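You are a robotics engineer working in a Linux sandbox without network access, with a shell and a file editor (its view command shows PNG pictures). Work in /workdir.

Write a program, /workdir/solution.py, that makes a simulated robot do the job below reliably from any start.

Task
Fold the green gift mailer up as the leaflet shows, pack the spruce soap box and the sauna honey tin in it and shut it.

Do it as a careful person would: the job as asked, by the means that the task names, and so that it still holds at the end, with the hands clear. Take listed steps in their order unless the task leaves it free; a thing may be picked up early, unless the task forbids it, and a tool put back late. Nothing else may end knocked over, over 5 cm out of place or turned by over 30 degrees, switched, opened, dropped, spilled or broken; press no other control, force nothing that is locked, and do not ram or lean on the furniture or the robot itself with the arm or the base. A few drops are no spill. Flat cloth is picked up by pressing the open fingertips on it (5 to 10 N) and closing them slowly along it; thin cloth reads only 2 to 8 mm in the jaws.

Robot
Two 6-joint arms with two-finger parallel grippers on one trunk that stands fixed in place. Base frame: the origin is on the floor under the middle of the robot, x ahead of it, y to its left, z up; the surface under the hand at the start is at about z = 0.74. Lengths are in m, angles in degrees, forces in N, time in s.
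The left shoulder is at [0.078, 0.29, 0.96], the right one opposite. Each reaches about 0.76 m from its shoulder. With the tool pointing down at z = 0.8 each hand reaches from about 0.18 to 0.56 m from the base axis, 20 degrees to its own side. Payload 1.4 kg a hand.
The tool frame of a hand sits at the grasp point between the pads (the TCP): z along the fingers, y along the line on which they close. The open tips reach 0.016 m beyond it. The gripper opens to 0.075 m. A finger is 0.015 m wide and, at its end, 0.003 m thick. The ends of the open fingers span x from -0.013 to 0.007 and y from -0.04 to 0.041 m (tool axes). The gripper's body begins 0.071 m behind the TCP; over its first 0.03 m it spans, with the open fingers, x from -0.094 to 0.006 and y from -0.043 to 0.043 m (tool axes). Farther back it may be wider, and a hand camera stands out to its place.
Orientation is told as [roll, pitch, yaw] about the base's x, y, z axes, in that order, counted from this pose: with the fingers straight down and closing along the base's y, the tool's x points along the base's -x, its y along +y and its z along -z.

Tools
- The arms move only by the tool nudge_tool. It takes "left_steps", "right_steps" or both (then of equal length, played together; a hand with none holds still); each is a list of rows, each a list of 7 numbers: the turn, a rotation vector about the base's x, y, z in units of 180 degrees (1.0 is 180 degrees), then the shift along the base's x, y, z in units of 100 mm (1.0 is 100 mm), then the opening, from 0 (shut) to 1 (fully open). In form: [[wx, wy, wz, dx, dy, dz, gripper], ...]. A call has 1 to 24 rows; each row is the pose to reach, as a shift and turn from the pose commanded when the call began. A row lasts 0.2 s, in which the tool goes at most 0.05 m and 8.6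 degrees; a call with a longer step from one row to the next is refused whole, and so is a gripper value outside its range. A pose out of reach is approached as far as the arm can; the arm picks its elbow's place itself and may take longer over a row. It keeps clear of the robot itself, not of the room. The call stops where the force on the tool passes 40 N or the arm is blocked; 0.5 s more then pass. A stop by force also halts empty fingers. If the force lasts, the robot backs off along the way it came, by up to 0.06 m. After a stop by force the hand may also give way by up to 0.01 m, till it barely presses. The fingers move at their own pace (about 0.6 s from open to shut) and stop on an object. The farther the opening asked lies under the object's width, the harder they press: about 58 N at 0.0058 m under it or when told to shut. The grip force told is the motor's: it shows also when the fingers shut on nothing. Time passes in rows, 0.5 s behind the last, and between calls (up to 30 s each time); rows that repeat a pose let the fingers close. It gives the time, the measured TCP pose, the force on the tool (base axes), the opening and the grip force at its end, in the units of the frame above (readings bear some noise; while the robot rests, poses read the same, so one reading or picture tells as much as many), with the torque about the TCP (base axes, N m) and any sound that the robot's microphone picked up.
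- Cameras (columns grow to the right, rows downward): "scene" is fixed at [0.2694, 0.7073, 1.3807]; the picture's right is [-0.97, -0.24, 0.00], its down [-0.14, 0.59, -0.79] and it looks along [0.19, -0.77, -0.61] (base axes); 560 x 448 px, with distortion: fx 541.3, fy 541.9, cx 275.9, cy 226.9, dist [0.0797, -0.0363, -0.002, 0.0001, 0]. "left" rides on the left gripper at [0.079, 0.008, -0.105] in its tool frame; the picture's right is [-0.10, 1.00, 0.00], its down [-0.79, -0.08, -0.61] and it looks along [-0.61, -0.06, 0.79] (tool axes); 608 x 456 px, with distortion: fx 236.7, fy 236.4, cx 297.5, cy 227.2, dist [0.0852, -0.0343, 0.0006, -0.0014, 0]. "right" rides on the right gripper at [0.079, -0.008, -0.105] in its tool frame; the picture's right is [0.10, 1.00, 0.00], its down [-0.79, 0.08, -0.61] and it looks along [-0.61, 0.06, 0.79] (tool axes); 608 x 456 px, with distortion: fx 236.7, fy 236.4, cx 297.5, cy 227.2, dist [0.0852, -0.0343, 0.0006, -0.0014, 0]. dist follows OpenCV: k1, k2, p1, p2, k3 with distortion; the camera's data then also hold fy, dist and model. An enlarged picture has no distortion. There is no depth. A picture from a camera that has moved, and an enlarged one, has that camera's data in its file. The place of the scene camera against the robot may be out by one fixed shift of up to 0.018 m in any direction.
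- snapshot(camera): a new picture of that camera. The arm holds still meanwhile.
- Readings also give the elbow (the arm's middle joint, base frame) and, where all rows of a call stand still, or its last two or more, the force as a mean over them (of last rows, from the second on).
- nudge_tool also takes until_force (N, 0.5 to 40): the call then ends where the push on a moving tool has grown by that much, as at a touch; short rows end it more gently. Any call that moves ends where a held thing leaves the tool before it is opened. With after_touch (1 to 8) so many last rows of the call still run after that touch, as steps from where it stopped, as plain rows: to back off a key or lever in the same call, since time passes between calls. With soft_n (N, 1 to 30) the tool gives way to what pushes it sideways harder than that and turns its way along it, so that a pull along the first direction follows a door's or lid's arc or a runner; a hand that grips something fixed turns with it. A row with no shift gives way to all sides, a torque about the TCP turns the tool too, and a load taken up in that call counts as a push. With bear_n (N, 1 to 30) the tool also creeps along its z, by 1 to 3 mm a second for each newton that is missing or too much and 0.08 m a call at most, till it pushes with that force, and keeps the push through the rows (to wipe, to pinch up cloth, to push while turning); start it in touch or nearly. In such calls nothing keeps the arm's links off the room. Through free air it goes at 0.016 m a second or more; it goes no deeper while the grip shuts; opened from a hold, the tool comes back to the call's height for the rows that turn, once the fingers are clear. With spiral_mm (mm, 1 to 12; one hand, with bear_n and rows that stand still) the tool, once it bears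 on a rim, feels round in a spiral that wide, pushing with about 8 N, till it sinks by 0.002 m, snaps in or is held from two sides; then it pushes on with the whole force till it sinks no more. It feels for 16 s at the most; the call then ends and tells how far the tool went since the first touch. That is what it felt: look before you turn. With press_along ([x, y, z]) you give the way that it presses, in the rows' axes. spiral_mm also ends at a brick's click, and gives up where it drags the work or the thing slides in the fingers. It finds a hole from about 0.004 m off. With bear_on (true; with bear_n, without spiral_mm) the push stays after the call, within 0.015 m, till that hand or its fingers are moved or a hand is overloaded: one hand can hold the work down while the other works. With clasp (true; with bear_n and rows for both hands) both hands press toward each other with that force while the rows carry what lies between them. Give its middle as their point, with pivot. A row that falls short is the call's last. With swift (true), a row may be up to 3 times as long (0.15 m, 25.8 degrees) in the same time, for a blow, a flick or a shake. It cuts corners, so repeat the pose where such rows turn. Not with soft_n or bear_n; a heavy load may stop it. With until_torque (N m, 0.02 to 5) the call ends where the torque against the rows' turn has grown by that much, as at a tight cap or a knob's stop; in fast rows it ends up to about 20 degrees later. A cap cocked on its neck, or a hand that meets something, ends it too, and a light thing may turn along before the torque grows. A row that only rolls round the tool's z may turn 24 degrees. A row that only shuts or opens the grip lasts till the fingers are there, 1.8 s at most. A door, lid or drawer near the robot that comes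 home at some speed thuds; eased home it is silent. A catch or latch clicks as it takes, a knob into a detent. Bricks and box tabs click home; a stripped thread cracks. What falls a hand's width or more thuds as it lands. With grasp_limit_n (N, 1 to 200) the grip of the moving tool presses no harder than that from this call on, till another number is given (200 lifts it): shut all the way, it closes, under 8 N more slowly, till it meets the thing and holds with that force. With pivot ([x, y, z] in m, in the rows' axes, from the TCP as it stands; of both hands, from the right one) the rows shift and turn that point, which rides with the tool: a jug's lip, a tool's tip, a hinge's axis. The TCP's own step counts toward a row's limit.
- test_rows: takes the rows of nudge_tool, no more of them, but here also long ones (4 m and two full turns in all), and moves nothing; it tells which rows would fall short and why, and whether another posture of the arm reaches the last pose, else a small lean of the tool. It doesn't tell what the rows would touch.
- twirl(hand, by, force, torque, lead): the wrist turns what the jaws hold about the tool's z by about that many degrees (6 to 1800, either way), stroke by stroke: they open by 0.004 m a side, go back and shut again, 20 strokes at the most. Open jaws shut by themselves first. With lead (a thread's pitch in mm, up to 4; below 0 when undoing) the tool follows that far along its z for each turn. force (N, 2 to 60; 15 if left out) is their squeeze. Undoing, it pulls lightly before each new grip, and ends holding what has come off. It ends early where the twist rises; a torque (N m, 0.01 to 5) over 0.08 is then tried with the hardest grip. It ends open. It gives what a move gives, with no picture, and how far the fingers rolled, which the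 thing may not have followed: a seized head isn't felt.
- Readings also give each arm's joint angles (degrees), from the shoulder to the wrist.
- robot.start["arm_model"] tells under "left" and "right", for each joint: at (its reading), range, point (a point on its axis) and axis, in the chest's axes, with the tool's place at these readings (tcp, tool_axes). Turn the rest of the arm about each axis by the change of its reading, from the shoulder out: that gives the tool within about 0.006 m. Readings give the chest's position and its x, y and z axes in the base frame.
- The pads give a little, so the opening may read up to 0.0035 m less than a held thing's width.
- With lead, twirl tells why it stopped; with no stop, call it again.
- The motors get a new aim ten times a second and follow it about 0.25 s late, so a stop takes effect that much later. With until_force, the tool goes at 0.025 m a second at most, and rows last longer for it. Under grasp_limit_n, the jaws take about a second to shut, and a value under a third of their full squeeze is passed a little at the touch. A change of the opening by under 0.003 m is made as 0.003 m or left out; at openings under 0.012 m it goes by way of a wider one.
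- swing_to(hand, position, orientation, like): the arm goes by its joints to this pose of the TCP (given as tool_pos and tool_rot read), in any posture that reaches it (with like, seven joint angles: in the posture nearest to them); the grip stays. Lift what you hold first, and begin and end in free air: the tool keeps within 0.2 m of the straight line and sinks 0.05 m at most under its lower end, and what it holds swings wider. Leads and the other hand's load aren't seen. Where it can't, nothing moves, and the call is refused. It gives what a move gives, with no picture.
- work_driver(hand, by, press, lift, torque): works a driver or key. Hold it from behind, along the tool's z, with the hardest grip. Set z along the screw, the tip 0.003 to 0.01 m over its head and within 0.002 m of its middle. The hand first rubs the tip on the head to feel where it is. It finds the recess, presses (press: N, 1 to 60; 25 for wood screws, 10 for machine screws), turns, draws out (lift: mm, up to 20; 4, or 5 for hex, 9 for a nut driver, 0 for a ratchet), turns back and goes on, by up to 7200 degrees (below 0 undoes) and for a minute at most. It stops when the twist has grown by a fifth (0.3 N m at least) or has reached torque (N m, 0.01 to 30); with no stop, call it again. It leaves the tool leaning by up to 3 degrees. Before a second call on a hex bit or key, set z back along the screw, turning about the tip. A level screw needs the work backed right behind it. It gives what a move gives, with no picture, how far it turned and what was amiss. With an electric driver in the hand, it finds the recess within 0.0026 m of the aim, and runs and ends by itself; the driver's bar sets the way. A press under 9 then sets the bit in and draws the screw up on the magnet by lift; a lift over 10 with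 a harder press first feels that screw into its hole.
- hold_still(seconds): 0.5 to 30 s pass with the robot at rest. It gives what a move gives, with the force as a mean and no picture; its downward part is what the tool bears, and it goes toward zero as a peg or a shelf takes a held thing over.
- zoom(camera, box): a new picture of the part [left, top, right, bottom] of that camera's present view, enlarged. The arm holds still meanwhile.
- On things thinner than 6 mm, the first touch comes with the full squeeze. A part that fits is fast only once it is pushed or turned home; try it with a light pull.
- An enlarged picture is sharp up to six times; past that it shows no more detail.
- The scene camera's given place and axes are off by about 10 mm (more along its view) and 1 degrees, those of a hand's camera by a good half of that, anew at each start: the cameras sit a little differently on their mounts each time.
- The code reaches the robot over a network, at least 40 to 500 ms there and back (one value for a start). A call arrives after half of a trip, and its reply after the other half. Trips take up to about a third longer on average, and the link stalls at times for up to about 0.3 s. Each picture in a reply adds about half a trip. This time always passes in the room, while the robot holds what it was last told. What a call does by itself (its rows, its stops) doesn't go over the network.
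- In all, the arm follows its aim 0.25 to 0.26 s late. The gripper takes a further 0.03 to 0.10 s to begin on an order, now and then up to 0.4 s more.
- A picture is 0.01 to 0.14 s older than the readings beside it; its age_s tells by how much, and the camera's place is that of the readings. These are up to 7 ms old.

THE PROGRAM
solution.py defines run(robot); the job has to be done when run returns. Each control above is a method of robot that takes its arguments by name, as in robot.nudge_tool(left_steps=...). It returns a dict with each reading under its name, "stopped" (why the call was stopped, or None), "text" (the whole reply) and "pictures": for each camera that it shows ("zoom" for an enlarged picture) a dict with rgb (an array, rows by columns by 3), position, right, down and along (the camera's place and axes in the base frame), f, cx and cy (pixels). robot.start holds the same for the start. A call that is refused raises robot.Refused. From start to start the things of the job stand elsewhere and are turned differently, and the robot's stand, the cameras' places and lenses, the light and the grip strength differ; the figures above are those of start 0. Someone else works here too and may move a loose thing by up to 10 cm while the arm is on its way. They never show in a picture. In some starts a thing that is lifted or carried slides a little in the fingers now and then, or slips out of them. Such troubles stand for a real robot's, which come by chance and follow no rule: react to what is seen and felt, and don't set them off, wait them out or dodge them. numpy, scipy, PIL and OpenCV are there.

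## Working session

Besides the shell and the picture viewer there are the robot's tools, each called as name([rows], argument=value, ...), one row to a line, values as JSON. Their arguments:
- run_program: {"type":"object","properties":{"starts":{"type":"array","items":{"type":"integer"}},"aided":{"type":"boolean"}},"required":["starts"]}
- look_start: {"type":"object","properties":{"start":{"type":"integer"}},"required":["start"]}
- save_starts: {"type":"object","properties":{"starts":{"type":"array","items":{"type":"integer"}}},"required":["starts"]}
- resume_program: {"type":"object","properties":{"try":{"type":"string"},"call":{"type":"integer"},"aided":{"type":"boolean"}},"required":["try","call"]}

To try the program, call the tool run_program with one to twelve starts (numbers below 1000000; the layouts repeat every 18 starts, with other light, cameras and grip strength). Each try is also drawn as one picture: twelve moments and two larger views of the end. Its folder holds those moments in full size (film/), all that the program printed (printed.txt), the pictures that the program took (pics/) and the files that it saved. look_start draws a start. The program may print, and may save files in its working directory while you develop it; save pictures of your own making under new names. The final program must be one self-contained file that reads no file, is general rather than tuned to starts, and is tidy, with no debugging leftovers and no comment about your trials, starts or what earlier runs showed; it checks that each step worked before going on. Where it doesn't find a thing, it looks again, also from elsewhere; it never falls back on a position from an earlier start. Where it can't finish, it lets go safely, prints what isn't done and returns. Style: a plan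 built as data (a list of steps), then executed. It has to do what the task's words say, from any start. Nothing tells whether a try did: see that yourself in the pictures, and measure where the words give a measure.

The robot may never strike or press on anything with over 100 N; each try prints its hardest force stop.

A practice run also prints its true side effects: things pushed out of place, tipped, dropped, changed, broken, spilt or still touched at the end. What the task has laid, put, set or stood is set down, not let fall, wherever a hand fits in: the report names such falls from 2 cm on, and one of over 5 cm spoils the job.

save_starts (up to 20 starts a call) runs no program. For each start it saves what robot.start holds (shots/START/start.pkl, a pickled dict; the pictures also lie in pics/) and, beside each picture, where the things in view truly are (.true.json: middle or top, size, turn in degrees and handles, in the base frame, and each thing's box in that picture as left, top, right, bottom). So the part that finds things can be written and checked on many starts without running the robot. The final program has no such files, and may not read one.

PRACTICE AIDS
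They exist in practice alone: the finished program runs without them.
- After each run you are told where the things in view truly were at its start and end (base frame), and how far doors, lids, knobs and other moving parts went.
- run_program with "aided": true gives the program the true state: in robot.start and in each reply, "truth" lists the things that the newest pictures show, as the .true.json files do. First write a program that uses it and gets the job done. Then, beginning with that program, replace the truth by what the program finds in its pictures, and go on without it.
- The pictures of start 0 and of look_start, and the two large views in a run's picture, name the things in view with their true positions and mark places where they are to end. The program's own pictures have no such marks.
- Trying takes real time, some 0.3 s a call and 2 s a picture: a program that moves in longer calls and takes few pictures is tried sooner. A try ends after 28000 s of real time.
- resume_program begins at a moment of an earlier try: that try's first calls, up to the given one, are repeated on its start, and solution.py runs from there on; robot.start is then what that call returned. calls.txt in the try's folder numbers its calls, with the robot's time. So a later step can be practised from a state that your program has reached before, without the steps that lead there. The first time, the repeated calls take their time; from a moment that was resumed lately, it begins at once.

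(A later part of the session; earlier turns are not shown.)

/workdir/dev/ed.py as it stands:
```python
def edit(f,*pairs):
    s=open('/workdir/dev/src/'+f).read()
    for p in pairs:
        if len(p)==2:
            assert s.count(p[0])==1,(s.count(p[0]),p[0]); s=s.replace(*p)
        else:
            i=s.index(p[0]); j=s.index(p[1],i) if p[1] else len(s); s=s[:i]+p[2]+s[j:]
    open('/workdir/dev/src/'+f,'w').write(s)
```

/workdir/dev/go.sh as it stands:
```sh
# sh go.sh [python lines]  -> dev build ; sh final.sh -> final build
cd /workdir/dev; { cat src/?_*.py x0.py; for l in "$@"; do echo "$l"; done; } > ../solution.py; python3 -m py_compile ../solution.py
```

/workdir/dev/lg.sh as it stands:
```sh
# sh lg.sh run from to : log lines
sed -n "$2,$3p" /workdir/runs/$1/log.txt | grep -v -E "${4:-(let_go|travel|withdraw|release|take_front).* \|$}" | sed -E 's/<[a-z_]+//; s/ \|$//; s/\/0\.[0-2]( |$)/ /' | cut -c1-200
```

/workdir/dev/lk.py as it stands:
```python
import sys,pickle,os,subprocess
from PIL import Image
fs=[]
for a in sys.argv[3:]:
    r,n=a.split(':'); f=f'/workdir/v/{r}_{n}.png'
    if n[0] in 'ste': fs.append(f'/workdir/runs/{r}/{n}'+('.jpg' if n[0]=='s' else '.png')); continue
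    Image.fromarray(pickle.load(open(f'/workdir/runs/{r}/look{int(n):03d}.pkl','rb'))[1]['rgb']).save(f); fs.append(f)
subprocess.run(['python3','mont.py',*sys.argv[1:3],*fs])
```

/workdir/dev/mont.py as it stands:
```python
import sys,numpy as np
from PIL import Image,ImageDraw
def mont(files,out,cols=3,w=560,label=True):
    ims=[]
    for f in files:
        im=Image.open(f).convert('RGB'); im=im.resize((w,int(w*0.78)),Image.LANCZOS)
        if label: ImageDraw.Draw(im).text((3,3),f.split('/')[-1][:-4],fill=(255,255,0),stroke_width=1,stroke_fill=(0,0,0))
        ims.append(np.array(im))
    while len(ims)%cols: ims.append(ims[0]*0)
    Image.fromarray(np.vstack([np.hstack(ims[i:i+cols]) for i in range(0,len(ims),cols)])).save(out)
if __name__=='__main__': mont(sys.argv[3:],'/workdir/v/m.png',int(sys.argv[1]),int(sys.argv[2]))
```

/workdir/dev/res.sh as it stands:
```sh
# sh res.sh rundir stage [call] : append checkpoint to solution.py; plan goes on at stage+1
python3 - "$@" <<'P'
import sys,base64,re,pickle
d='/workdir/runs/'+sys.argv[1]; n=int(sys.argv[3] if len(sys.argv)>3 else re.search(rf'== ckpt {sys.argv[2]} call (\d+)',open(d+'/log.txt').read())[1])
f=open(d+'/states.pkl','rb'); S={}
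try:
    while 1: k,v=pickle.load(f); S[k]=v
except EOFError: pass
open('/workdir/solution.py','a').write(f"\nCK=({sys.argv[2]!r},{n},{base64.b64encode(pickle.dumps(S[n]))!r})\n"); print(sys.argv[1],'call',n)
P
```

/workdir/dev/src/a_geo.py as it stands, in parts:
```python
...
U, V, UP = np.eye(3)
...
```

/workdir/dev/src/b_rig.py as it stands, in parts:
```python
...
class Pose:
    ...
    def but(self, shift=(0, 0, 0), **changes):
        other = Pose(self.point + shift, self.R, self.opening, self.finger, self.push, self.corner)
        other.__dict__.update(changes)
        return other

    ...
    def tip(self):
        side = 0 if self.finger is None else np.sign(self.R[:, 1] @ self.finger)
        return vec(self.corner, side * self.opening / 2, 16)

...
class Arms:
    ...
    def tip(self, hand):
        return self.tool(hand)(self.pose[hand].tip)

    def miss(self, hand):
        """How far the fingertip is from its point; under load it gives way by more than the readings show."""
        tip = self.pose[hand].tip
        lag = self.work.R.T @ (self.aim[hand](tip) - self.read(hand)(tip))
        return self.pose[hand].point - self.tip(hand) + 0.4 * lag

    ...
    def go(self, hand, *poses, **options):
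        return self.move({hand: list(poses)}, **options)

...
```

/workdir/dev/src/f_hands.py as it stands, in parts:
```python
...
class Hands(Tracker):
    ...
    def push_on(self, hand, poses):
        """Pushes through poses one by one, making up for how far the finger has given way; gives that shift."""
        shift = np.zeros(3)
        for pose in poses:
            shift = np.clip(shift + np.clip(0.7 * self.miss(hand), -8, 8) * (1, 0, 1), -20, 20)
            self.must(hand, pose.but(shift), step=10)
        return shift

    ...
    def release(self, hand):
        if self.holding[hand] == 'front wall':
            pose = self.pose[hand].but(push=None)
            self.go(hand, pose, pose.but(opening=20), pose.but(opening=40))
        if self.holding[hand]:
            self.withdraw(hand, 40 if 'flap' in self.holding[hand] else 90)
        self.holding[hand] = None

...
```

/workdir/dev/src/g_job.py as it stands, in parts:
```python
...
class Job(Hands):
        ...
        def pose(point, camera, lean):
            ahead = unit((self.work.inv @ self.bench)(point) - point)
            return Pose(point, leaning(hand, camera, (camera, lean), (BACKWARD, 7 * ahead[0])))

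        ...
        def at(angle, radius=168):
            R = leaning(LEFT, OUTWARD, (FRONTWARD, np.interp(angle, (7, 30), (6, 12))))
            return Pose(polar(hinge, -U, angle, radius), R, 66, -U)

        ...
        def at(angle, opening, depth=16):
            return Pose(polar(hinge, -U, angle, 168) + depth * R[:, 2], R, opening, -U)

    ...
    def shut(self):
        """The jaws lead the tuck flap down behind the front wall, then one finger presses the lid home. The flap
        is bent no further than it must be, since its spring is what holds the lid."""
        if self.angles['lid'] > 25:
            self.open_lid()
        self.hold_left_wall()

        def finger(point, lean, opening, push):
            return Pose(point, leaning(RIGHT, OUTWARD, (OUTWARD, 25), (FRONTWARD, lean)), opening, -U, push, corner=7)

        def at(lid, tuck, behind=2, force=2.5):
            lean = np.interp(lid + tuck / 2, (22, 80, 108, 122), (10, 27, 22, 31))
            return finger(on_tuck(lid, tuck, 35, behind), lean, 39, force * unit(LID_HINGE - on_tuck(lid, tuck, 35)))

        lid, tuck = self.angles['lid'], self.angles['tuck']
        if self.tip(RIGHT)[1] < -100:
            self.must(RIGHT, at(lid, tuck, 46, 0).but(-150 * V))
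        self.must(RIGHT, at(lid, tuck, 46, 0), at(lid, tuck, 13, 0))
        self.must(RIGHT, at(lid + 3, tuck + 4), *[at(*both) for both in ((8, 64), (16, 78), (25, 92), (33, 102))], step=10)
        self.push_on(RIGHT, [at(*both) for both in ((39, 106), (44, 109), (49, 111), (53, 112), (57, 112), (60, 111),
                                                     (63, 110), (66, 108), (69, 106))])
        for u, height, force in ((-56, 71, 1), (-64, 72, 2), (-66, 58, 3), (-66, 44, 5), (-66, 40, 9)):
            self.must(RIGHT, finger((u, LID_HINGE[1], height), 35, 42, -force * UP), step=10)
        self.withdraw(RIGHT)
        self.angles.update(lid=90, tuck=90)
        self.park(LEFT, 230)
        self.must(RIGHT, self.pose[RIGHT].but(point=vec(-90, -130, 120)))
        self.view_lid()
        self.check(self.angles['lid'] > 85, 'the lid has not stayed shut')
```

```bash
cd /workdir/dev; sh lg.sh 082_start0 1 50 "travel"; python3 lk.py 1 500 082_start0:$(ls ../runs/082_start0/look* | tail -1 | grep -o '[0-9]*\.pkl' | cut -c1-3)
```

```text
439 shut r 40,15,199 e-2,-5,-1 F3,2,1 g39 
440 shut r -33,13,125 e-4,-7,-1 F-3,0,5 g39 | B=91 L=38 T=93
441 push_on r -29,14,117 e-1,-6,-1 F-5,-3,4 g39/1.0 | T=110
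442 push_on r -29,15,109 e-1,-5,0 F-4,-2,4 g39/1.5 | T=116
443 push_on r -25,16,102 e3,-4,2 F-2,-1,5 g39/1.9 | T=124
444 push_on r -24,18,95 e7,-2,3 F-1,-1,6 g39/1.9 | T=131
445 push_on r -28,18,87 e9,-2,5 F1,1,4 g39/1.7 | L=46
446 push_on r -31,18,81 e13,-2,8 F2,-1,4 g39/3.5 | L=51
447 push_on r -38,18,71 e16,-2,9 F2,0,4 g39/3.2 | L=61 T=124
448 push_on r -49,18,60 e15,-2,10 F1,-1,7 g38 | L=73 T=111
   ! stopped in row 1 (right hand): the held thing left the tool; the commanded pose is now the measured one []
450 push_on r -48,19,59 e20,-1,14 F-3,-3,13 g38 
451 shut r -55,19,70 e1,-1,-1 F1,0,-2 g41 | li=86 lt=94 L=66 T=104
452 shut r -62,19,72 e2,-1,0 F4,2,0 g41/1.3
453 shut r -68,17,54 e-2,-3,-4 F0,0,4 g41/1.0 | L=80 T=98
454 shut r -71,17,39 e-5,-3,-5 F1,1,4 g41/0.4 | L=90 T=90
455 shut r -71,16,34 e-5,-4,-6 F-7,-6,18 g41/1.4
456 withdraw r -103,-8,100 e1,5,1 F2,2,0 g41 
457 withdraw l -36,153,113 e0,0,-4 F0,0,-1 g0/44.1 | M(391,-61,0,-8,0) SOAP(393,-92,11,173,0) TIN(392,-25,11,155,0)
460 shut r -88,-128,121 e2,2,1 F1,0,2 g41 
463  look r 0.85 d1,-20,1 W385,-57,-7 L=88/90 T=89/nan
466  look r 0.82 d1,-1,1 W384,-56,-7 L=88/90 T=89/90
== ckpt 22 call 467 t=640.9 shut the lid | B=91 F=90 lbe=90 lfe=90 li=86 lo=90 lt=94 lw=93 L=90 rbe=89 rfe=88 ri=101 ro=89 rt=80 rw=93 T=90 391,-61,0,-8,0
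DONE
```

View /workdir/v/m.png

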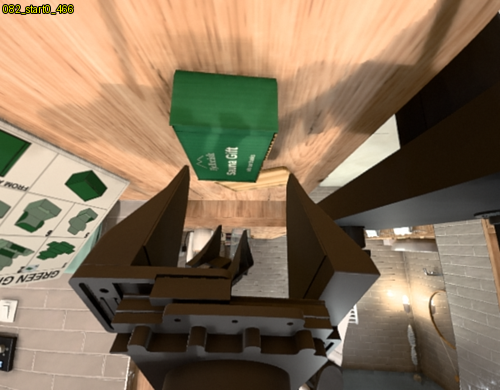

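```bash
cd /workdir/dev; grep -h -E "fold_wing" ../runs/081_start{9,0}/log.txt | grep -v -E "travel|take_front|hold_front|withdraw" | sed 's/<fold_wing//' | cut -c1-90 | head -14; python3 - <<'E'
from ed import edit
edit('f_hands.py',("            shift = np.clip(shift + np.clip(0.7 * self.miss(hand), -8, 8) * (1, 0, 1), -20, 20)\n","            shift = np.clip(shift + np.clip(0.8 * (self.miss(hand) - shift), -8, 8) * (1, 0, 1), -20, 20)\n"),
("""        if self.holding[hand]:
            self.withdraw""","""        elif self.holding[hand]:
            self.go(hand, self.pose[hand].but(point=self.tip(hand) + 9 * UP, push=None))
        if self.holding[hand]:
            self.withdraw"""))
E
sh go.sh; sh res.sh 081_start0 21
```

```text
351 fold_wing r 76,-117,104 e-4,-3,-3 F4,0,-1 g14/0.1 |
352 fold_wing r 38,-112,107 e-3,0,0 F6,-2,0 g28/0.2 | L=5 rw=15
353 push_on r 25,-104,108 e-5,1,1 F5,-3,-2 g44/0.0 | rw=40
354 push_on r 18,-92,111 e-5,2,2 F3,-2,-1 g55/0.1 | L=3 rw=65
355 push_on r 18,-77,114 e-5,3,4 F3,-2,-1 g55/0.1 | rw=91
356 fold_wing r 34,-54,109 e0,0,2 F-5,-2,2 g56/0.5 | L=-3 rw=138
357 fold_wing r 51,-49,104 e-2,-2,-3 F4,-1,0 g6/13.2 | L=0 rw=172
358 fold_wing r 28,-98,105 e1,-2,-2 F-4,0,0 g56/0.1 | rw=93
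372 fold_wing l 75,116,104 e-5,1,-3 F-6,-1,0 g14/0.0 |
373 fold_wing l 36,114,102 e-6,1,-5 F7,3,-1 g28/0.1 | lw=20 L=5
374 push_on l 27,104,109 e-5,-1,-4 F-1,2,-2 g43/0.0 | lw=41 L=3
375 push_on l 20,92,117 e-6,-2,-1 F4,3,-2 g56/0.1 | lw=64
376 push_on l 22,78,126 e-5,-2,2 F0,2,0 g56/0.3 | lw=92
377 fold_wing l 32,55,108 e-2,1,1 F-6,3,1 g56/0.4 | lw=136 L=-2
081_start0 call 438
```

resume_program(try="081_start0", call=438, aided=true)

```text
start 0: the program ran to its end; ended at 638 s after 25 calls; force stops 0; side effects: none; picture: runs/083_start0/film.png
truly, at the start (base frame, m): green gift mailer middle [0.276, -0.104, 0.741], turned -76.0 degrees; spruce soap box middle [0.388, 0.231, 0.753], turned 119.0 degrees; green gift mailer inside top [0.28, -0.103, 0.743], turned -76.0 degrees; sauna honey tin middle [0.304, 0.191, 0.753], turned 109.0 degrees; green gift mailer back wall middle [0.358, -0.084, 0.741], turned to -0.0 degrees (shut 90.0, open 0.0); green gift mailer right back ear middle [0.383, -0.19, 0.741], turned to 0.0 degrees (shut 90.0, open 0.0); green gift mailer left back ear middle [0.331, 0.021, 0.741], turned to 0.0 degrees (shut 90.0, open 0.0); small order tray middle [0.348, 0.212, 0.745], turned 115.0 degrees; green gift mailer lid middle [0.439, -0.064, 0.741], turned to -0.0 degrees (shut 90.0, open 0.0); green gift mailer right outer wall middle [0.304, -0.22, 0.741], turned to -0.0 degrees (shut 90.0, open 0.0); green gift mailer front wall middle [0.194, -0.124, 0.741], turned to 0.0 degrees (shut 90.0, open 0.0); green gift mailer left outer wall middle [0.248, 0.011, 0.741], turned to -0.0 degrees (shut 90.0, open 0.0); green gift mailer left inner wall middle [0.232, 0.076, 0.741], turned to 0.0 degrees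 (shut 90.0, open 0.0); green gift mailer left wall top middle [0.24, 0.044, 0.741], turned to 0.0 degrees (shut 90.0, open 0.0); green gift mailer right lid wing middle [0.463, -0.161, 0.741], turned to 0.0 degrees (shut 90.0, open 0.0); green gift mailer right wall top middle [0.313, -0.253, 0.741], turned to 0.0 degrees (shut 90.0, open 0.0)
truly, at the end (base frame, m): green gift mailer middle [0.391, -0.074, 0.741], turned -99.0 degrees; spruce soap box middle [0.392, -0.106, 0.752], turned 173.0 degrees; green gift mailer inside top [0.395, -0.074, 0.743], turned -99.0 degrees; sauna honey tin middle [0.393, -0.039, 0.752], turned 153.0 degrees; green gift mailer right wall top middle [0.378, -0.158, 0.803], turned to 79.7 degrees (shut 90.0, open 0.0); green gift mailer right outer wall middle [0.377, -0.161, 0.772], turned to 89.6 degrees (shut 90.0, open 0.0); green gift mailer right inner wall middle [0.378, -0.154, 0.774], turned to 99.5 degrees (shut 90.0, open 0.0); green gift mailer right lid wing middle [0.38, -0.149, 0.778], turned to 92.8 degrees (shut 90.0, open 0.0); green gift mailer right back ear middle [0.407, -0.162, 0.77], turned to 89.5 degrees (shut 90.0, open 0.0); small order tray middle [0.35, 0.212, 0.745], turned 116.0 degrees; green gift mailer left wall top middle [0.403, 0.01, 0.802], turned to 91.1 degrees (shut 90.0, open 0.0); green gift mailer lid middle [0.391, -0.074, 0.8], turned to 91.5 degrees (shut 90.0, open 0.0); green gift mailer left outer wall middle [0.404, 0.014, 0.772], turned to 89.6 degrees (shut 90.0, open 0.0); green gift mailer left inner wall middle [0.403, 0.007, 0.772], turned to 88.2 degrees (shut 90.0, open 0.0); green gift mailer tuck flap middle [0.34, -0.066, 0.771], turned to 88.1 degrees (shut 90.0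, open 0.0); green gift mailer left lid wing middle [0.403, 0.001, 0.778], turned to 92.5 degrees (shut 90.0, open 0.0)
truly, parts that move: green gift mailer back wall turns from 90 (shut) to 0 (open) degrees: -0 at the start, -0 to 91.3 on the way, 91 at the end; green gift mailer right back ear turns from 90 (shut) to 0 (open) degrees: 0 at the start, 0 to 89.5 on the way, 89.5 at the end; green gift mailer left back ear turns from 90 (shut) to 0 (open) degrees: 0 at the start, 0 to 0 on the way, 0 at the end; green gift mailer lid turns from 90 (shut) to 0 (open) degrees: -0 at the start, -1.2 to 91.5 on the way, 91.5 at the end; green gift mailer right outer wall turns from 90 (shut) to 0 (open) degrees: -0 at the start, -0 to 89.6 on the way, 89.6 at the end; green gift mailer front wall turns from 90 (shut) to 0 (open) degrees: 0 at the start, 0 to 90.6 on the way, 89.3 at the end; green gift mailer left outer wall turns from 90 (shut) to 0 (open) degrees: -0 at the start, -0 to 90.4 on the way, 89.6 at the end; green gift mailer left inner wall turns from 90 (shut) to 0 (open) degrees: 0 at the start, 0 to 88.5 on the way, 88.2 at the end
```

```bash
cd /workdir/dev; sh lg.sh 083_start0 1 50 "travel"
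```

```text
439 shut r 39,13,199 e-4,-7,-2 F3,2,1 g39 
440 shut r -32,13,125 e-3,-7,-1 F-2,1,5 g39 | B=91 L=38 T=93
441 push_on r -29,13,117 e-2,-7,0 F-5,-2,5 g39/1.2 | L=40 T=108
442 push_on r -32,15,108 e-1,-5,0 F-2,-1,5 g39/0.5 | T=113
443 push_on r -32,17,100 e3,-3,2 F-2,-2,5 g39/2.1 | T=118
444 push_on r -34,17,93 e7,-3,3 F-1,0,4 g39/1.4 | L=48
445 push_on r -40,18,85 e8,-2,4 F2,2,2 g39/2.1 | L=54
446 push_on r -41,18,82 e10,-2,6 F0,0,4 g39/2.2
447 push_on r -44,18,76 e11,-2,7 F0,0,4 g39/2.4 | L=61 T=114
448 push_on r -47,18,69 e10,-2,8 F1,0,4 g39/2.9 | L=66 T=111
449 push_on r -49,18,63 e10,-2,7 F0,-1,5 g39/3.3 | L=71 T=108
450 shut r -58,20,70 e-2,0,-1 F1,1,-1 g42 | L=68 T=105
451 shut r -64,18,72 e0,-2,0 F2,2,-1 g42/0.6
452 shut r -69,16,56 e-3,-4,-2 F0,0,4 g42 | L=78 T=100
453 shut r -72,16,39 e-6,-4,-5 F1,0,4 g42/0.6 | L=89 T=90
454 shut r -73,16,34 e-7,-4,-6 F-3,-3,12 g43/1.6 | L=92 T=88
455 withdraw r -108,-10,101 e0,4,2 F2,1,0 g42 
456 release l -21,91,67 e-1,0,-2 F3,-1,-2 g0/43.9
457 withdraw l -33,138,141 e0,-1,-3 F0,-1,-1 g0/44.0
459 shut r -90,-130,122 e0,0,2 F0,1,0 g42 
461  look r 0.79 d2,-7,1 W385,-71,-8 L=89/92 T=89/88
== ckpt 22 call 462 t=636.7 shut the lid | B=91 F=90 lbe=90 lfe=90 li=88 lo=90 lt=92 lw=93 L=92 rbe=89 rfe=88 ri=101 ro=89 rt=80 rw=93 T=88 391,-74,0,-9,0
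DONE
```

```bash
cd /workdir/dev; python3 - <<'E'
from ed import edit
edit('g_job.py',("""        def at(lid, tuck, behind=2, force=2.5):
            lean = np.interp(lid + tuck / 2, (22, 80, 108, 122), (10, 27, 22, 31))
""","""        def at(lid, tuck, behind=2):
            lean = np.interp(lid + tuck / 2, (22, 80, 108, 122), (10, 27, 22, 31))
            force = np.interp(lid, (40, 56), (2.5, 0.5)) * (behind < 5)
"""),("at(lid, tuck, 46, 0).but(-150 * V)","at(lid, tuck, 46).but(-150 * V)"),("at(lid, tuck, 46, 0), at(lid, tuck, 13, 0)","at(lid, tuck, 46), at(lid, tuck, 13)"))
E
sh go.sh
```

```text
(no output)
```

run_program(starts=[1,2,3,4,5,6,7,10,15,16], aided=true)

```text
start 1: the program ran to its end; ended at 609 s after 418 calls; force stops 0; side effects: none; picture: runs/084_start1/film.png
truly, at the start (base frame, m): green gift mailer middle [0.377, -0.184, 0.741], turned -67.0 degrees; spruce soap box middle [0.517, 0.135, 0.753], turned 101.0 degrees; green gift mailer inside top [0.381, -0.182, 0.743], turned -67.0 degrees; sauna honey tin middle [0.425, 0.123, 0.753], turned 91.0 degrees; green gift mailer left front ear middle [0.259, -0.116, 0.741], turned to -0.0 degrees (shut 90.0, open 0.0); green gift mailer front wall middle [0.3, -0.216, 0.741], turned to 0.0 degrees (shut 90.0, open 0.0); green gift mailer left outer wall middle [0.331, -0.074, 0.741], turned to -0.0 degrees (shut 90.0, open 0.0); green gift mailer left wall top middle [0.318, -0.043, 0.741], turned to 0.0 degrees (shut 90.0, open 0.0); green gift mailer left inner wall middle [0.305, -0.012, 0.741], turned to 0.0 degrees (shut 90.0, open 0.0); green gift mailer left back ear middle [0.412, -0.051, 0.741], turned to 0.0 degrees (shut 90.0, open 0.0); green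 gift mailer back wall middle [0.455, -0.151, 0.741], turned to -0.0 degrees (shut 90.0, open 0.0); water jug middle [0.485, 0.67, 0.912], turned -70.0 degrees; green gift mailer right front ear middle [0.343, -0.316, 0.741], turned to -0.0 degrees (shut 90.0, open 0.0); green gift mailer right outer wall middle [0.423, -0.294, 0.741], turned to -0.0 degrees (shut 90.0, open 0.0); green gift mailer right wall top middle [0.437, -0.325, 0.741], turned to 0.0 degrees (shut 90.0, open 0.0); green gift mailer right back ear middle [0.496, -0.252, 0.741], turned to 0.0 degrees (shut 90.0, open 0.0)
truly, at the end (base frame, m): green gift mailer middle [0.392, -0.058, 0.741], turned -96.0 degrees; spruce soap box middle [0.392, -0.094, 0.752], turned 173.0 degrees; green gift mailer inside top [0.396, -0.059, 0.743], turned -96.0 degrees; sauna honey tin middle [0.389, -0.029, 0.752], turned 107.0 degrees; green gift mailer right wall top middle [0.383, -0.143, 0.803], turned to 80.3 degrees (shut 90.0, open 0.0); green gift mailer right outer wall middle [0.383, -0.146, 0.772], turned to 89.6 degrees (shut 90.0, open 0.0); green gift mailer right lid wing middle [0.385, -0.135, 0.778], turned to 89.0 degrees (shut 90.0, open 0.0); green gift mailer right inner wall middle [0.384, -0.139, 0.774], turned to 99.0 degrees (shut 90.0, open 0.0); green gift mailer lid middle [0.392, -0.058, 0.8], turned to 91.5 degrees (shut 90.0, open 0.0); small order tray middle [0.473, 0.13, 0.745], turned 97.0 degrees; green gift mailer left wall top middle [0.401, 0.027, 0.802], turned to 93.3 degrees (shut 90.0, open 0.0); green gift mailer tuck flap middle [0.341, -0.053, 0.771], turned to 88.1 degrees (shut 90.0, open 0.0); green gift mailer front wall middle [0.338, -0.053, 0.772],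 turned to 89.3 degrees (shut 90.0, open 0.0); green gift mailer left outer wall middle [0.401, 0.03, 0.772], turned to 89.6 degrees (shut 90.0, open 0.0); green gift mailer back wall middle [0.445, -0.064, 0.772], turned to 91.0 degrees (shut 90.0, open 0.0); green gift mailer left inner wall middle [0.4, 0.023, 0.772], turned to 86.0 degrees (shut 90.0, open 0.0)
truly, parts that move: green gift mailer left front ear turns from 90 (shut) to 0 (open) degrees: -0 at the start, -61.2 to 170.8 on the way, 89.6 at the end; green gift mailer front wall turns from 90 (shut) to 0 (open) degrees: 0 at the start, 0 to 160.3 on the way, 89.3 at the end; green gift mailer left outer wall turns from 90 (shut) to 0 (open) degrees: -0 at the start, -0 to 90.5 on the way, 89.6 at the end; green gift mailer left wall top turns from 90 (shut) to 0 (open) degrees: 0 at the start, -0.3 to 98.6 on the way, 93.3 at the end; green gift mailer left inner wall turns from 90 (shut) to 0 (open) degrees: 0 at the start, 0 to 112.1 on the way, 86 at the end; green gift mailer left back ear turns from 90 (shut) to 0 (open) degrees: 0 at the start, -51.6 to 164.5 on the way, 89.6 at the end; green gift mailer back wall turns from 90 (shut) to 0 (open) degrees: -0 at the start, -0 to 163.9 on the way, 91 at the end; green gift mailer right front ear turns from 90 (shut) to 0 (open) degrees: -0 at the start, -61.2 to 165 on the way, 89.5 at the end

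start 2: the program ran to its end; ended at 769 s after 471 calls; force stops 0; side effects: none; picture: runs/084_start2/film.png
truly, at the start (base frame, m): green gift mailer middle [0.302, -0.144, 0.741], turned -89.0 degrees; spruce soap box middle [0.436, 0.164, 0.753], turned 46.0 degrees; green gift mailer inside top [0.306, -0.144, 0.743], turned -89.0 degrees; sauna honey tin middle [0.374, 0.233, 0.753], turned 36.0 degrees; green gift mailer back wall middle [0.387, -0.142, 0.741], turned to -0.0 degrees (shut 90.0, open 0.0); green gift mailer right back ear middle [0.388, -0.251, 0.741], turned to 0.0 degrees (shut 90.0, open 0.0); green gift mailer right outer wall middle [0.305, -0.263, 0.741], turned to -0.0 degrees (shut 90.0, open 0.0); green gift mailer lid middle [0.469, -0.14, 0.741], turned to -0.0 degrees (shut 90.0, open 0.0); green gift mailer right wall top middle [0.306, -0.297, 0.741], turned to 0.0 degrees (shut 90.0, open 0.0); green gift mailer right lid wing middle [0.472, -0.239, 0.741], turned to 0.0 degrees (shut 90.0, open 0.0); green gift mailer front wall middle [0.218, -0.146, 0.741], turned to -0.0 degrees (shut 90.0, open 0.0); green gift mailer left back ear middle [0.382, -0.033, 0.741], turned to 0.0 degrees (shut 90.0, open 0.0); water jug middle [0.485, 0.72, 0.912], turned -70.0 degrees; green gift mailer left outer wall middle [0.299, -0.025, 0.741], turned to -0.0 degrees (shut 90.0, open 0.0); green gift mailer right front ear middle [0.222, -0.255, 0.741], turned to -0.0 degrees (shut 90.0, open 0.0); green gift mailer right inner wall middle [0.307, -0.33, 0.741], turned to 0.0 degrees (shut 90.0, open 0.0)
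truly, at the end (base frame, m): green gift mailer middle [0.385, -0.101, 0.741], turned -100.0 degrees; spruce soap box middle [0.389, -0.136, 0.752], turned -9.0 degrees; sauna honey tin middle [0.383, 0.172, 0.753], turned 32.0 degrees; green gift mailer left wall top middle [0.4, -0.017, 0.803], turned to 80.6 degrees (shut 90.0, open 0.0); green gift mailer left lid wing middle [0.458, -0.012, 0.855], turned to -1.4 degrees (shut 90.0, open 0.0); green gift mailer left outer wall middle [0.4, -0.014, 0.772], turned to 89.6 degrees (shut 90.0, open 0.0); green gift mailer left inner wall middle [0.399, -0.021, 0.774], turned to 98.6 degrees (shut 90.0, open 0.0); green gift mailer left back ear middle [0.43, -0.022, 0.771], turned to 89.5 degrees (shut 90.0, open 0.0); green gift mailer front wall middle [0.332, -0.092, 0.772], turned to 89.9 degrees (shut 90.0, open 0.0); green gift mailer lid middle [0.44, -0.11, 0.855], turned to -0.7 degrees (shut 90.0, open 0.0); green gift mailer tuck flap middle [0.442, -0.111, 0.934], turned to 0.0 degrees (shut 90.0, open 0.0); green gift mailer right lid wing middle [0.424, -0.208, 0.855], turned to 0.1 degrees (shut 90.0, open 0.0); green gift mailer back wall middle [0.439, -0.11, 0.772], turned to 89.4 degrees (shut 90.0, open 0.0); green gift mailer right wall top middle [0.371, -0.185, 0.803], turned to 79.9 degrees (shut 90.0, open 0.0); green gift mailer right outer wall middle [0.37, -0.188, 0.772], turned to 89.6 degrees (shut 90.0, open 0.0); green gift mailer right inner wall middle [0.372, -0.181, 0.774], turned to 99.3 degrees (shut 90.0, open 0.0)
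truly, parts that move: green gift mailer back wall turns from 90 (shut) to 0 (open) degrees: -0 at the start, -0 to 163.4 on the way, 89.4 at the end; green gift mailer right back ear turns from 90 (shut) to 0 (open) degrees: 0 at the start, -78.8 to 162.1 on the way, 89.5 at the end; green gift mailer right outer wall turns from 90 (shut) to 0 (open) degrees: -0 at the start, -0 to 90.4 on the way, 89.6 at the end; green gift mailer lid turns from 90 (shut) to 0 (open) degrees: -0 at the start, -1.2 to 2.6 on the way, -0.7 at the end; green gift mailer right wall top turns from 90 (shut) to 0 (open) degrees: 0 at the start, -0.2 to 99.5 on the way, 79.9 at the end; green gift mailer right lid wing turns from 90 (shut) to 0 (open) degrees: 0 at the start, 0 to 0.1 on the way, 0.1 at the end; green gift mailer front wall turns from 90 (shut) to 0 (open) degrees: -0 at the start, -0 to 163.6 on the way, 89.9 at the end; green gift mailer left back ear turns from 90 (shut) to 0 (open) degrees: 0 at the start, -78.8 to 162.9 on the way, 89.5 at the end

start 3: the program ran to its end; ended at 684 s after 466 calls; force stops 0; side effects: none; picture: runs/084_start3/film.png
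truly, at the start (base frame, m): green gift mailer middle [0.271, -0.176, 0.741], turned -124.0 degrees; spruce soap box middle [0.436, 0.218, 0.753], turned 150.0 degrees; green gift mailer inside top [0.275, -0.178, 0.743], turned -124.0 degrees; sauna honey tin middle [0.383, 0.141, 0.753], turned 140.0 degrees; water jug middle [0.385, 0.67, 0.912], turned -70.0 degrees; green gift mailer left outer wall middle [0.338, -0.077, 0.741], turned to -0.0 degrees (shut 90.0, open 0.0); green gift mailer back wall middle [0.342, -0.223, 0.741], turned to -0.0 degrees (shut 90.0, open 0.0); green gift mailer front wall middle [0.201, -0.129, 0.741], turned to 0.0 degrees (shut 90.0, open 0.0); green gift mailer left back ear middle [0.401, -0.132, 0.741], turned to 0.0 degrees (shut 90.0, open 0.0); green gift mailer left wall top middle [0.357, -0.049, 0.741], turned to 0.0 degrees (shut 90.0, open 0.0); green gift mailer left front ear middle [0.263, -0.039, 0.741], turned to -0.0 degrees (shut 90.0, open 0.0); green gift mailer left inner wall middle [0.375, -0.021, 0.741], turned to 0.0 degrees (shut 90.0, open 0.0); green gift mailer right outer wall middle [0.205, -0.275, 0.741], turned to -0.0 degrees (shut 90.0, open 0.0); green gift mailer lid middle [0.41, -0.269, 0.741], turned to -0.0 degrees (shut 90.0, open 0.0); green gift mailer right back ear middle [0.28, -0.312, 0.741], turned to 0.0 degrees (shut 90.0, open 0.0); green gift mailer left lid wing middle [0.466, -0.187, 0.741], turned to 0.0 degrees (shut 90.0, open 0.0)
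truly, at the end (base frame, m): green gift mailer middle [0.379, -0.068, 0.741], turned -99.0 degrees; spruce soap box middle [0.382, -0.1, 0.752], turned 171.0 degrees; green gift mailer inside top [0.383, -0.069, 0.743], turned -99.0 degrees; sauna honey tin middle [0.382, -0.033, 0.752], turned 157.0 degrees; green gift mailer right wall top middle [0.366, -0.153, 0.803], turned to 80.4 degrees (shut 90.0, open 0.0); green gift mailer right outer wall middle [0.365, -0.156, 0.772], turned to 89.6 degrees (shut 90.0, open 0.0); green gift mailer right inner wall middle [0.367, -0.149, 0.774], turned to 98.8 degrees (shut 90.0, open 0.0); green gift mailer right lid wing middle [0.369, -0.142, 0.778], turned to 96.1 degrees (shut 90.0, open 0.0); small order tray middle [0.41, 0.18, 0.745], turned 146.0 degrees; green gift mailer lid middle [0.38, -0.068, 0.8], turned to 91.5 degrees (shut 90.0, open 0.0); green gift mailer left wall top middle [0.393, 0.016, 0.803], turned to 79.8 degrees (shut 90.0, open 0.0); green gift mailer left outer wall middle [0.393, 0.019, 0.772], turned to 89.6 degrees (shut 90.0, open 0.0); green gift mailer left inner wall middle [0.392, 0.012, 0.774], turned to 99.4 degrees (shut 90.0, open 0.0); green gift mailer tuck flap middle [0.329, -0.06, 0.771], turned to 88.1 degrees (shut 90.0, open 0.0); green gift mailer front wall middle [0.326, -0.06, 0.772], turned to 89.4 degrees (shut 90.0, open 0.0); green gift mailer left lid wing middle [0.393, 0.006, 0.778], turned to 93.2 degrees (shut 90.0, open 0.0)
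truly, parts that move: green gift mailer left outer wall turns from 90 (shut) to 0 (open) degrees: -0 at the start, -0 to 90.7 on the way, 89.6 at the end; green gift mailer back wall turns from 90 (shut) to 0 (open) degrees: -0 at the start, -0 to 162.1 on the way, 91 at the end; green gift mailer front wall turns from 90 (shut) to 0 (open) degrees: 0 at the start, 0 to 162 on the way, 89.4 at the end; green gift mailer left back ear turns from 90 (shut) to 0 (open) degrees: 0 at the start, -71.3 to 160.3 on the way, 89.5 at the end; green gift mailer left wall top turns from 90 (shut) to 0 (open) degrees: 0 at the start, -0.3 to 98.8 on the way, 79.8 at the end; green gift mailer left front ear turns from 90 (shut) to 0 (open) degrees: -0 at the start, -68.9 to 167.3 on the way, 89.5 at the end; green gift mailer left inner wall turns from 90 (shut) to 0 (open) degrees: 0 at the start, 0 to 111.8 on the way, 99.4 at the end; green gift mailer right outer wall turns from 90 (shut) to 0 (open) degrees: -0 at the start, -0 to 90.4 on the way, 89.6 at the end

start 4: the program ran to its end; ended at 590 s after 443 calls; force stops 0; side effects: none; picture: runs/084_start4/film.png
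truly, at the start (base frame, m): green gift mailer middle [0.296, -0.153, 0.741], turned -62.0 degrees; spruce soap box middle [0.368, 0.132, 0.753], turned -5.0 degrees; green gift mailer inside top [0.299, -0.151, 0.743], turned -62.0 degrees; sauna honey tin middle [0.383, 0.224, 0.753], turned -15.0 degrees; small order tray middle [0.375, 0.176, 0.745], turned -9.0 degrees; green gift mailer left lid wing middle [0.397, 0.013, 0.741], turned to 0.0 degrees (shut 90.0, open 0.0); green gift mailer left back ear middle [0.318, -0.018, 0.741], turned to 0.0 degrees (shut 90.0, open 0.0); green gift mailer left inner wall middle [0.208, 0.011, 0.741], turned to 0.0 degrees (shut 90.0, open 0.0); green gift mailer left wall top middle [0.223, -0.019, 0.741], turned to 0.0 degrees (shut 90.0, open 0.0); green gift mailer back wall middle [0.37, -0.113, 0.741], turned to -0.0 degrees (shut 90.0, open 0.0); green gift mailer left outer wall middle [0.239, -0.048, 0.741], turned to -0.0 degrees (shut 90.0, open 0.0); green gift mailer front wall middle [0.221, -0.193, 0.741], turned to 0.0 degrees (shut 90.0, open 0.0); green gift mailer right outer wall middle [0.352, -0.258, 0.741], turned to -0.0 degrees (shut 90.0, open 0.0); green gift mailer right back ear middle [0.42, -0.21, 0.741], turned to 0.0 degrees (shut 90.0, open 0.0); green gift mailer left front ear middle [0.171, -0.097, 0.741], turned to -0.0 degrees (shut 90.0, open 0.0); green gift mailer lid middle [0.443, -0.074, 0.741], turned to -0.0 degrees (shut 90.0, open 0.0)
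truly, at the end (base frame, m): green gift mailer middle [0.399, -0.07, 0.741], turned -99.0 degrees; spruce soap box middle [0.401, -0.102, 0.752], turned -11.0 degrees; green gift mailer inside top [0.403, -0.071, 0.743], turned -99.0 degrees; sauna honey tin middle [0.401, -0.035, 0.752], turned -13.0 degrees; green gift mailer right wall top middle [0.385, -0.154, 0.803], turned to 80.3 degrees (shut 90.0, open 0.0); green gift mailer right outer wall middle [0.384, -0.158, 0.772], turned to 89.6 degrees (shut 90.0, open 0.0); green gift mailer right lid wing middle [0.388, -0.146, 0.778], turned to 91.3 degrees (shut 90.0, open 0.0); green gift mailer right inner wall middle [0.386, -0.151, 0.774], turned to 98.9 degrees (shut 90.0, open 0.0); small order tray middle [0.385, 0.199, 0.745], turned -4.0 degrees; green gift mailer lid middle [0.399, -0.07, 0.8], turned to 91.5 degrees (shut 90.0, open 0.0); green gift mailer left wall top middle [0.413, 0.014, 0.803], turned to 88.2 degrees (shut 90.0, open 0.0); green gift mailer tuck flap middle [0.348, -0.062, 0.771], turned to 88.1 degrees (shut 90.0, open 0.0); green gift mailer front wall middle [0.345, -0.062, 0.772], turned to 89.3 degrees (shut 90.0, open 0.0); green gift mailer left outer wall middle [0.413, 0.017, 0.772], turned to 89.6 degrees (shut 90.0, open 0.0); green gift mailer back wall middle [0.452, -0.079, 0.772], turned to 91.0 degrees (shut 90.0, open 0.0); green gift mailer left inner wall middle [0.412, 0.01, 0.773], turned to 92.1 degrees (shut 90.0, open 0.0)
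truly, parts that move: green gift mailer left lid wing turns from 90 (shut) to 0 (open) degrees: 0 at the start, -1 to 172 on the way, 91.1 at the end; green gift mailer left back ear turns from 90 (shut) to 0 (open) degrees: 0 at the start, -78.3 to 167 on the way, 90 at the end; green gift mailer left inner wall turns from 90 (shut) to 0 (open) degrees: 0 at the start, 0 to 110.7 on the way, 92.1 at the end; green gift mailer left wall top turns from 90 (shut) to 0 (open) degrees: 0 at the start, -0.3 to 99.2 on the way, 88.2 at the end; green gift mailer back wall turns from 90 (shut) to 0 (open) degrees: -0 at the start, -0 to 163.4 on the way, 91 at the end; green gift mailer left outer wall turns from 90 (shut) to 0 (open) degrees: -0 at the start, -0.1 to 91 on the way, 89.6 at the end; green gift mailer front wall turns from 90 (shut) to 0 (open) degrees: 0 at the start, 0 to 160 on the way, 89.3 at the end; green gift mailer right outer wall turns from 90 (shut) to 0 (open) degrees: -0 at the start, -0 to 90.4 on the way, 89.6 at the end

start 5: the program ran to its end; ended at 590 s after 460 calls; force stops 0; side effects: none; picture: runs/084_start5/film.png
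truly, at the start (base frame, m): green gift mailer middle [0.277, -0.071, 0.741], turned -64.0 degrees; spruce soap box middle [0.413, 0.25, 0.753], turned 34.0 degrees; green gift mailer inside top [0.28, -0.069, 0.743], turned -64.0 degrees; sauna honey tin middle [0.367, 0.331, 0.753], turned 24.0 degrees; green gift mailer left outer wall middle [0.225, 0.037, 0.741], turned to -0.0 degrees (shut 90.0, open 0.0); green gift mailer left back ear middle [0.305, 0.063, 0.741], turned to 0.0 degrees (shut 90.0, open 0.0); green gift mailer back wall middle [0.353, -0.034, 0.741], turned to -0.0 degrees (shut 90.0, open 0.0); green gift mailer left wall top middle [0.211, 0.067, 0.741], turned to 0.0 degrees (shut 90.0, open 0.0); green gift mailer left front ear middle [0.155, -0.008, 0.741], turned to -0.0 degrees (shut 90.0, open 0.0); green gift mailer front wall middle [0.201, -0.107, 0.741], turned to 0.0 degrees (shut 90.0, open 0.0); small order tray middle [0.391, 0.289, 0.745], turned 30.0 degrees; green gift mailer left inner wall middle [0.196, 0.097, 0.741], turned to 0.0 degrees (shut 90.0, open 0.0); green gift mailer left lid wing middle [0.385, 0.092, 0.741], turned to 0.0 degrees (shut 90.0, open 0.0); green gift mailer lid middle [0.428, 0.002, 0.741], turned to -0.0 degrees (shut 90.0, open 0.0); green gift mailer right outer wall middle [0.328, -0.178, 0.741], turned to -0.0 degrees (shut 90.0, open 0.0); green gift mailer right back ear middle [0.399, -0.133, 0.741], turned to 0.0 degrees (shut 90.0, open 0.0)
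truly, at the end (base frame, m): green gift mailer middle [0.371, -0.06, 0.741], turned -96.0 degrees; spruce soap box middle [0.37, -0.095, 0.752], turned -8.0 degrees; green gift mailer inside top [0.374, -0.061, 0.743], turned -96.0 degrees; sauna honey tin middle [0.371, -0.03, 0.752], turned 11.0 degrees; green gift mailer right wall top middle [0.361, -0.145, 0.803], turned to 80.3 degrees (shut 90.0, open 0.0); green gift mailer right outer wall middle [0.361, -0.148, 0.772], turned to 89.6 degrees (shut 90.0, open 0.0); green gift mailer right lid wing middle [0.363, -0.136, 0.778], turned to 93.1 degrees (shut 90.0, open 0.0); green gift mailer right inner wall middle [0.362, -0.141, 0.774], turned to 99.0 degrees (shut 90.0, open 0.0); green gift mailer left wall top middle [0.38, 0.024, 0.802], turned to 93.1 degrees (shut 90.0, open 0.0); green gift mailer lid middle [0.371, -0.06, 0.8], turned to 91.5 degrees (shut 90.0, open 0.0); green gift mailer left outer wall middle [0.38, 0.028, 0.772], turned to 89.6 degrees (shut 90.0, open 0.0); green gift mailer left inner wall middle [0.379, 0.021, 0.772], turned to 86.2 degrees (shut 90.0, open 0.0); green gift mailer tuck flap middle [0.319, -0.055, 0.771], turned to 88.1 degrees (shut 90.0, open 0.0); green gift mailer front wall middle [0.316, -0.055, 0.772], turned to 89.3 degrees (shut 90.0, open 0.0); green gift mailer left lid wing middle [0.38, 0.015, 0.778], turned to 92.7 degrees (shut 90.0, open 0.0); small order tray middle [0.391, 0.289, 0.745], turned 30.0 degrees
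truly, parts that move: green gift mailer left outer wall turns from 90 (shut) to 0 (open) degrees: -0 at the start, -0 to 90.5 on the way, 89.6 at the end; green gift mailer left back ear turns from 90 (shut) to 0 (open) degrees: 0 at the start, -78.6 to 156.1 on the way, 90 at the end; green gift mailer back wall turns from 90 (shut) to 0 (open) degrees: -0 at the start, -0 to 163.5 on the way, 91 at the end; green gift mailer left wall top turns from 90 (shut) to 0 (open) degrees: 0 at the start, -0.2 to 94.2 on the way, 93.1 at the end; green gift mailer left front ear turns from 90 (shut) to 0 (open) degrees: -0 at the start, -55.6 to 167.9 on the way, 90 at the end; green gift mailer front wall turns from 90 (shut) to 0 (open) degrees: 0 at the start, 0 to 158.9 on the way, 89.3 at the end; green gift mailer left inner wall turns from 90 (shut) to 0 (open) degrees: 0 at the start, 0 to 111 on the way, 86.2 at the end; green gift mailer left lid wing turns from 90 (shut) to 0 (open) degrees: 0 at the start, -1.3 to 172 on the way, 92.7 at the end

start 6: the program ran to its end; ended at 664 s after 545 calls; force stops 0; side effects: none; picture: runs/084_start6/film.png
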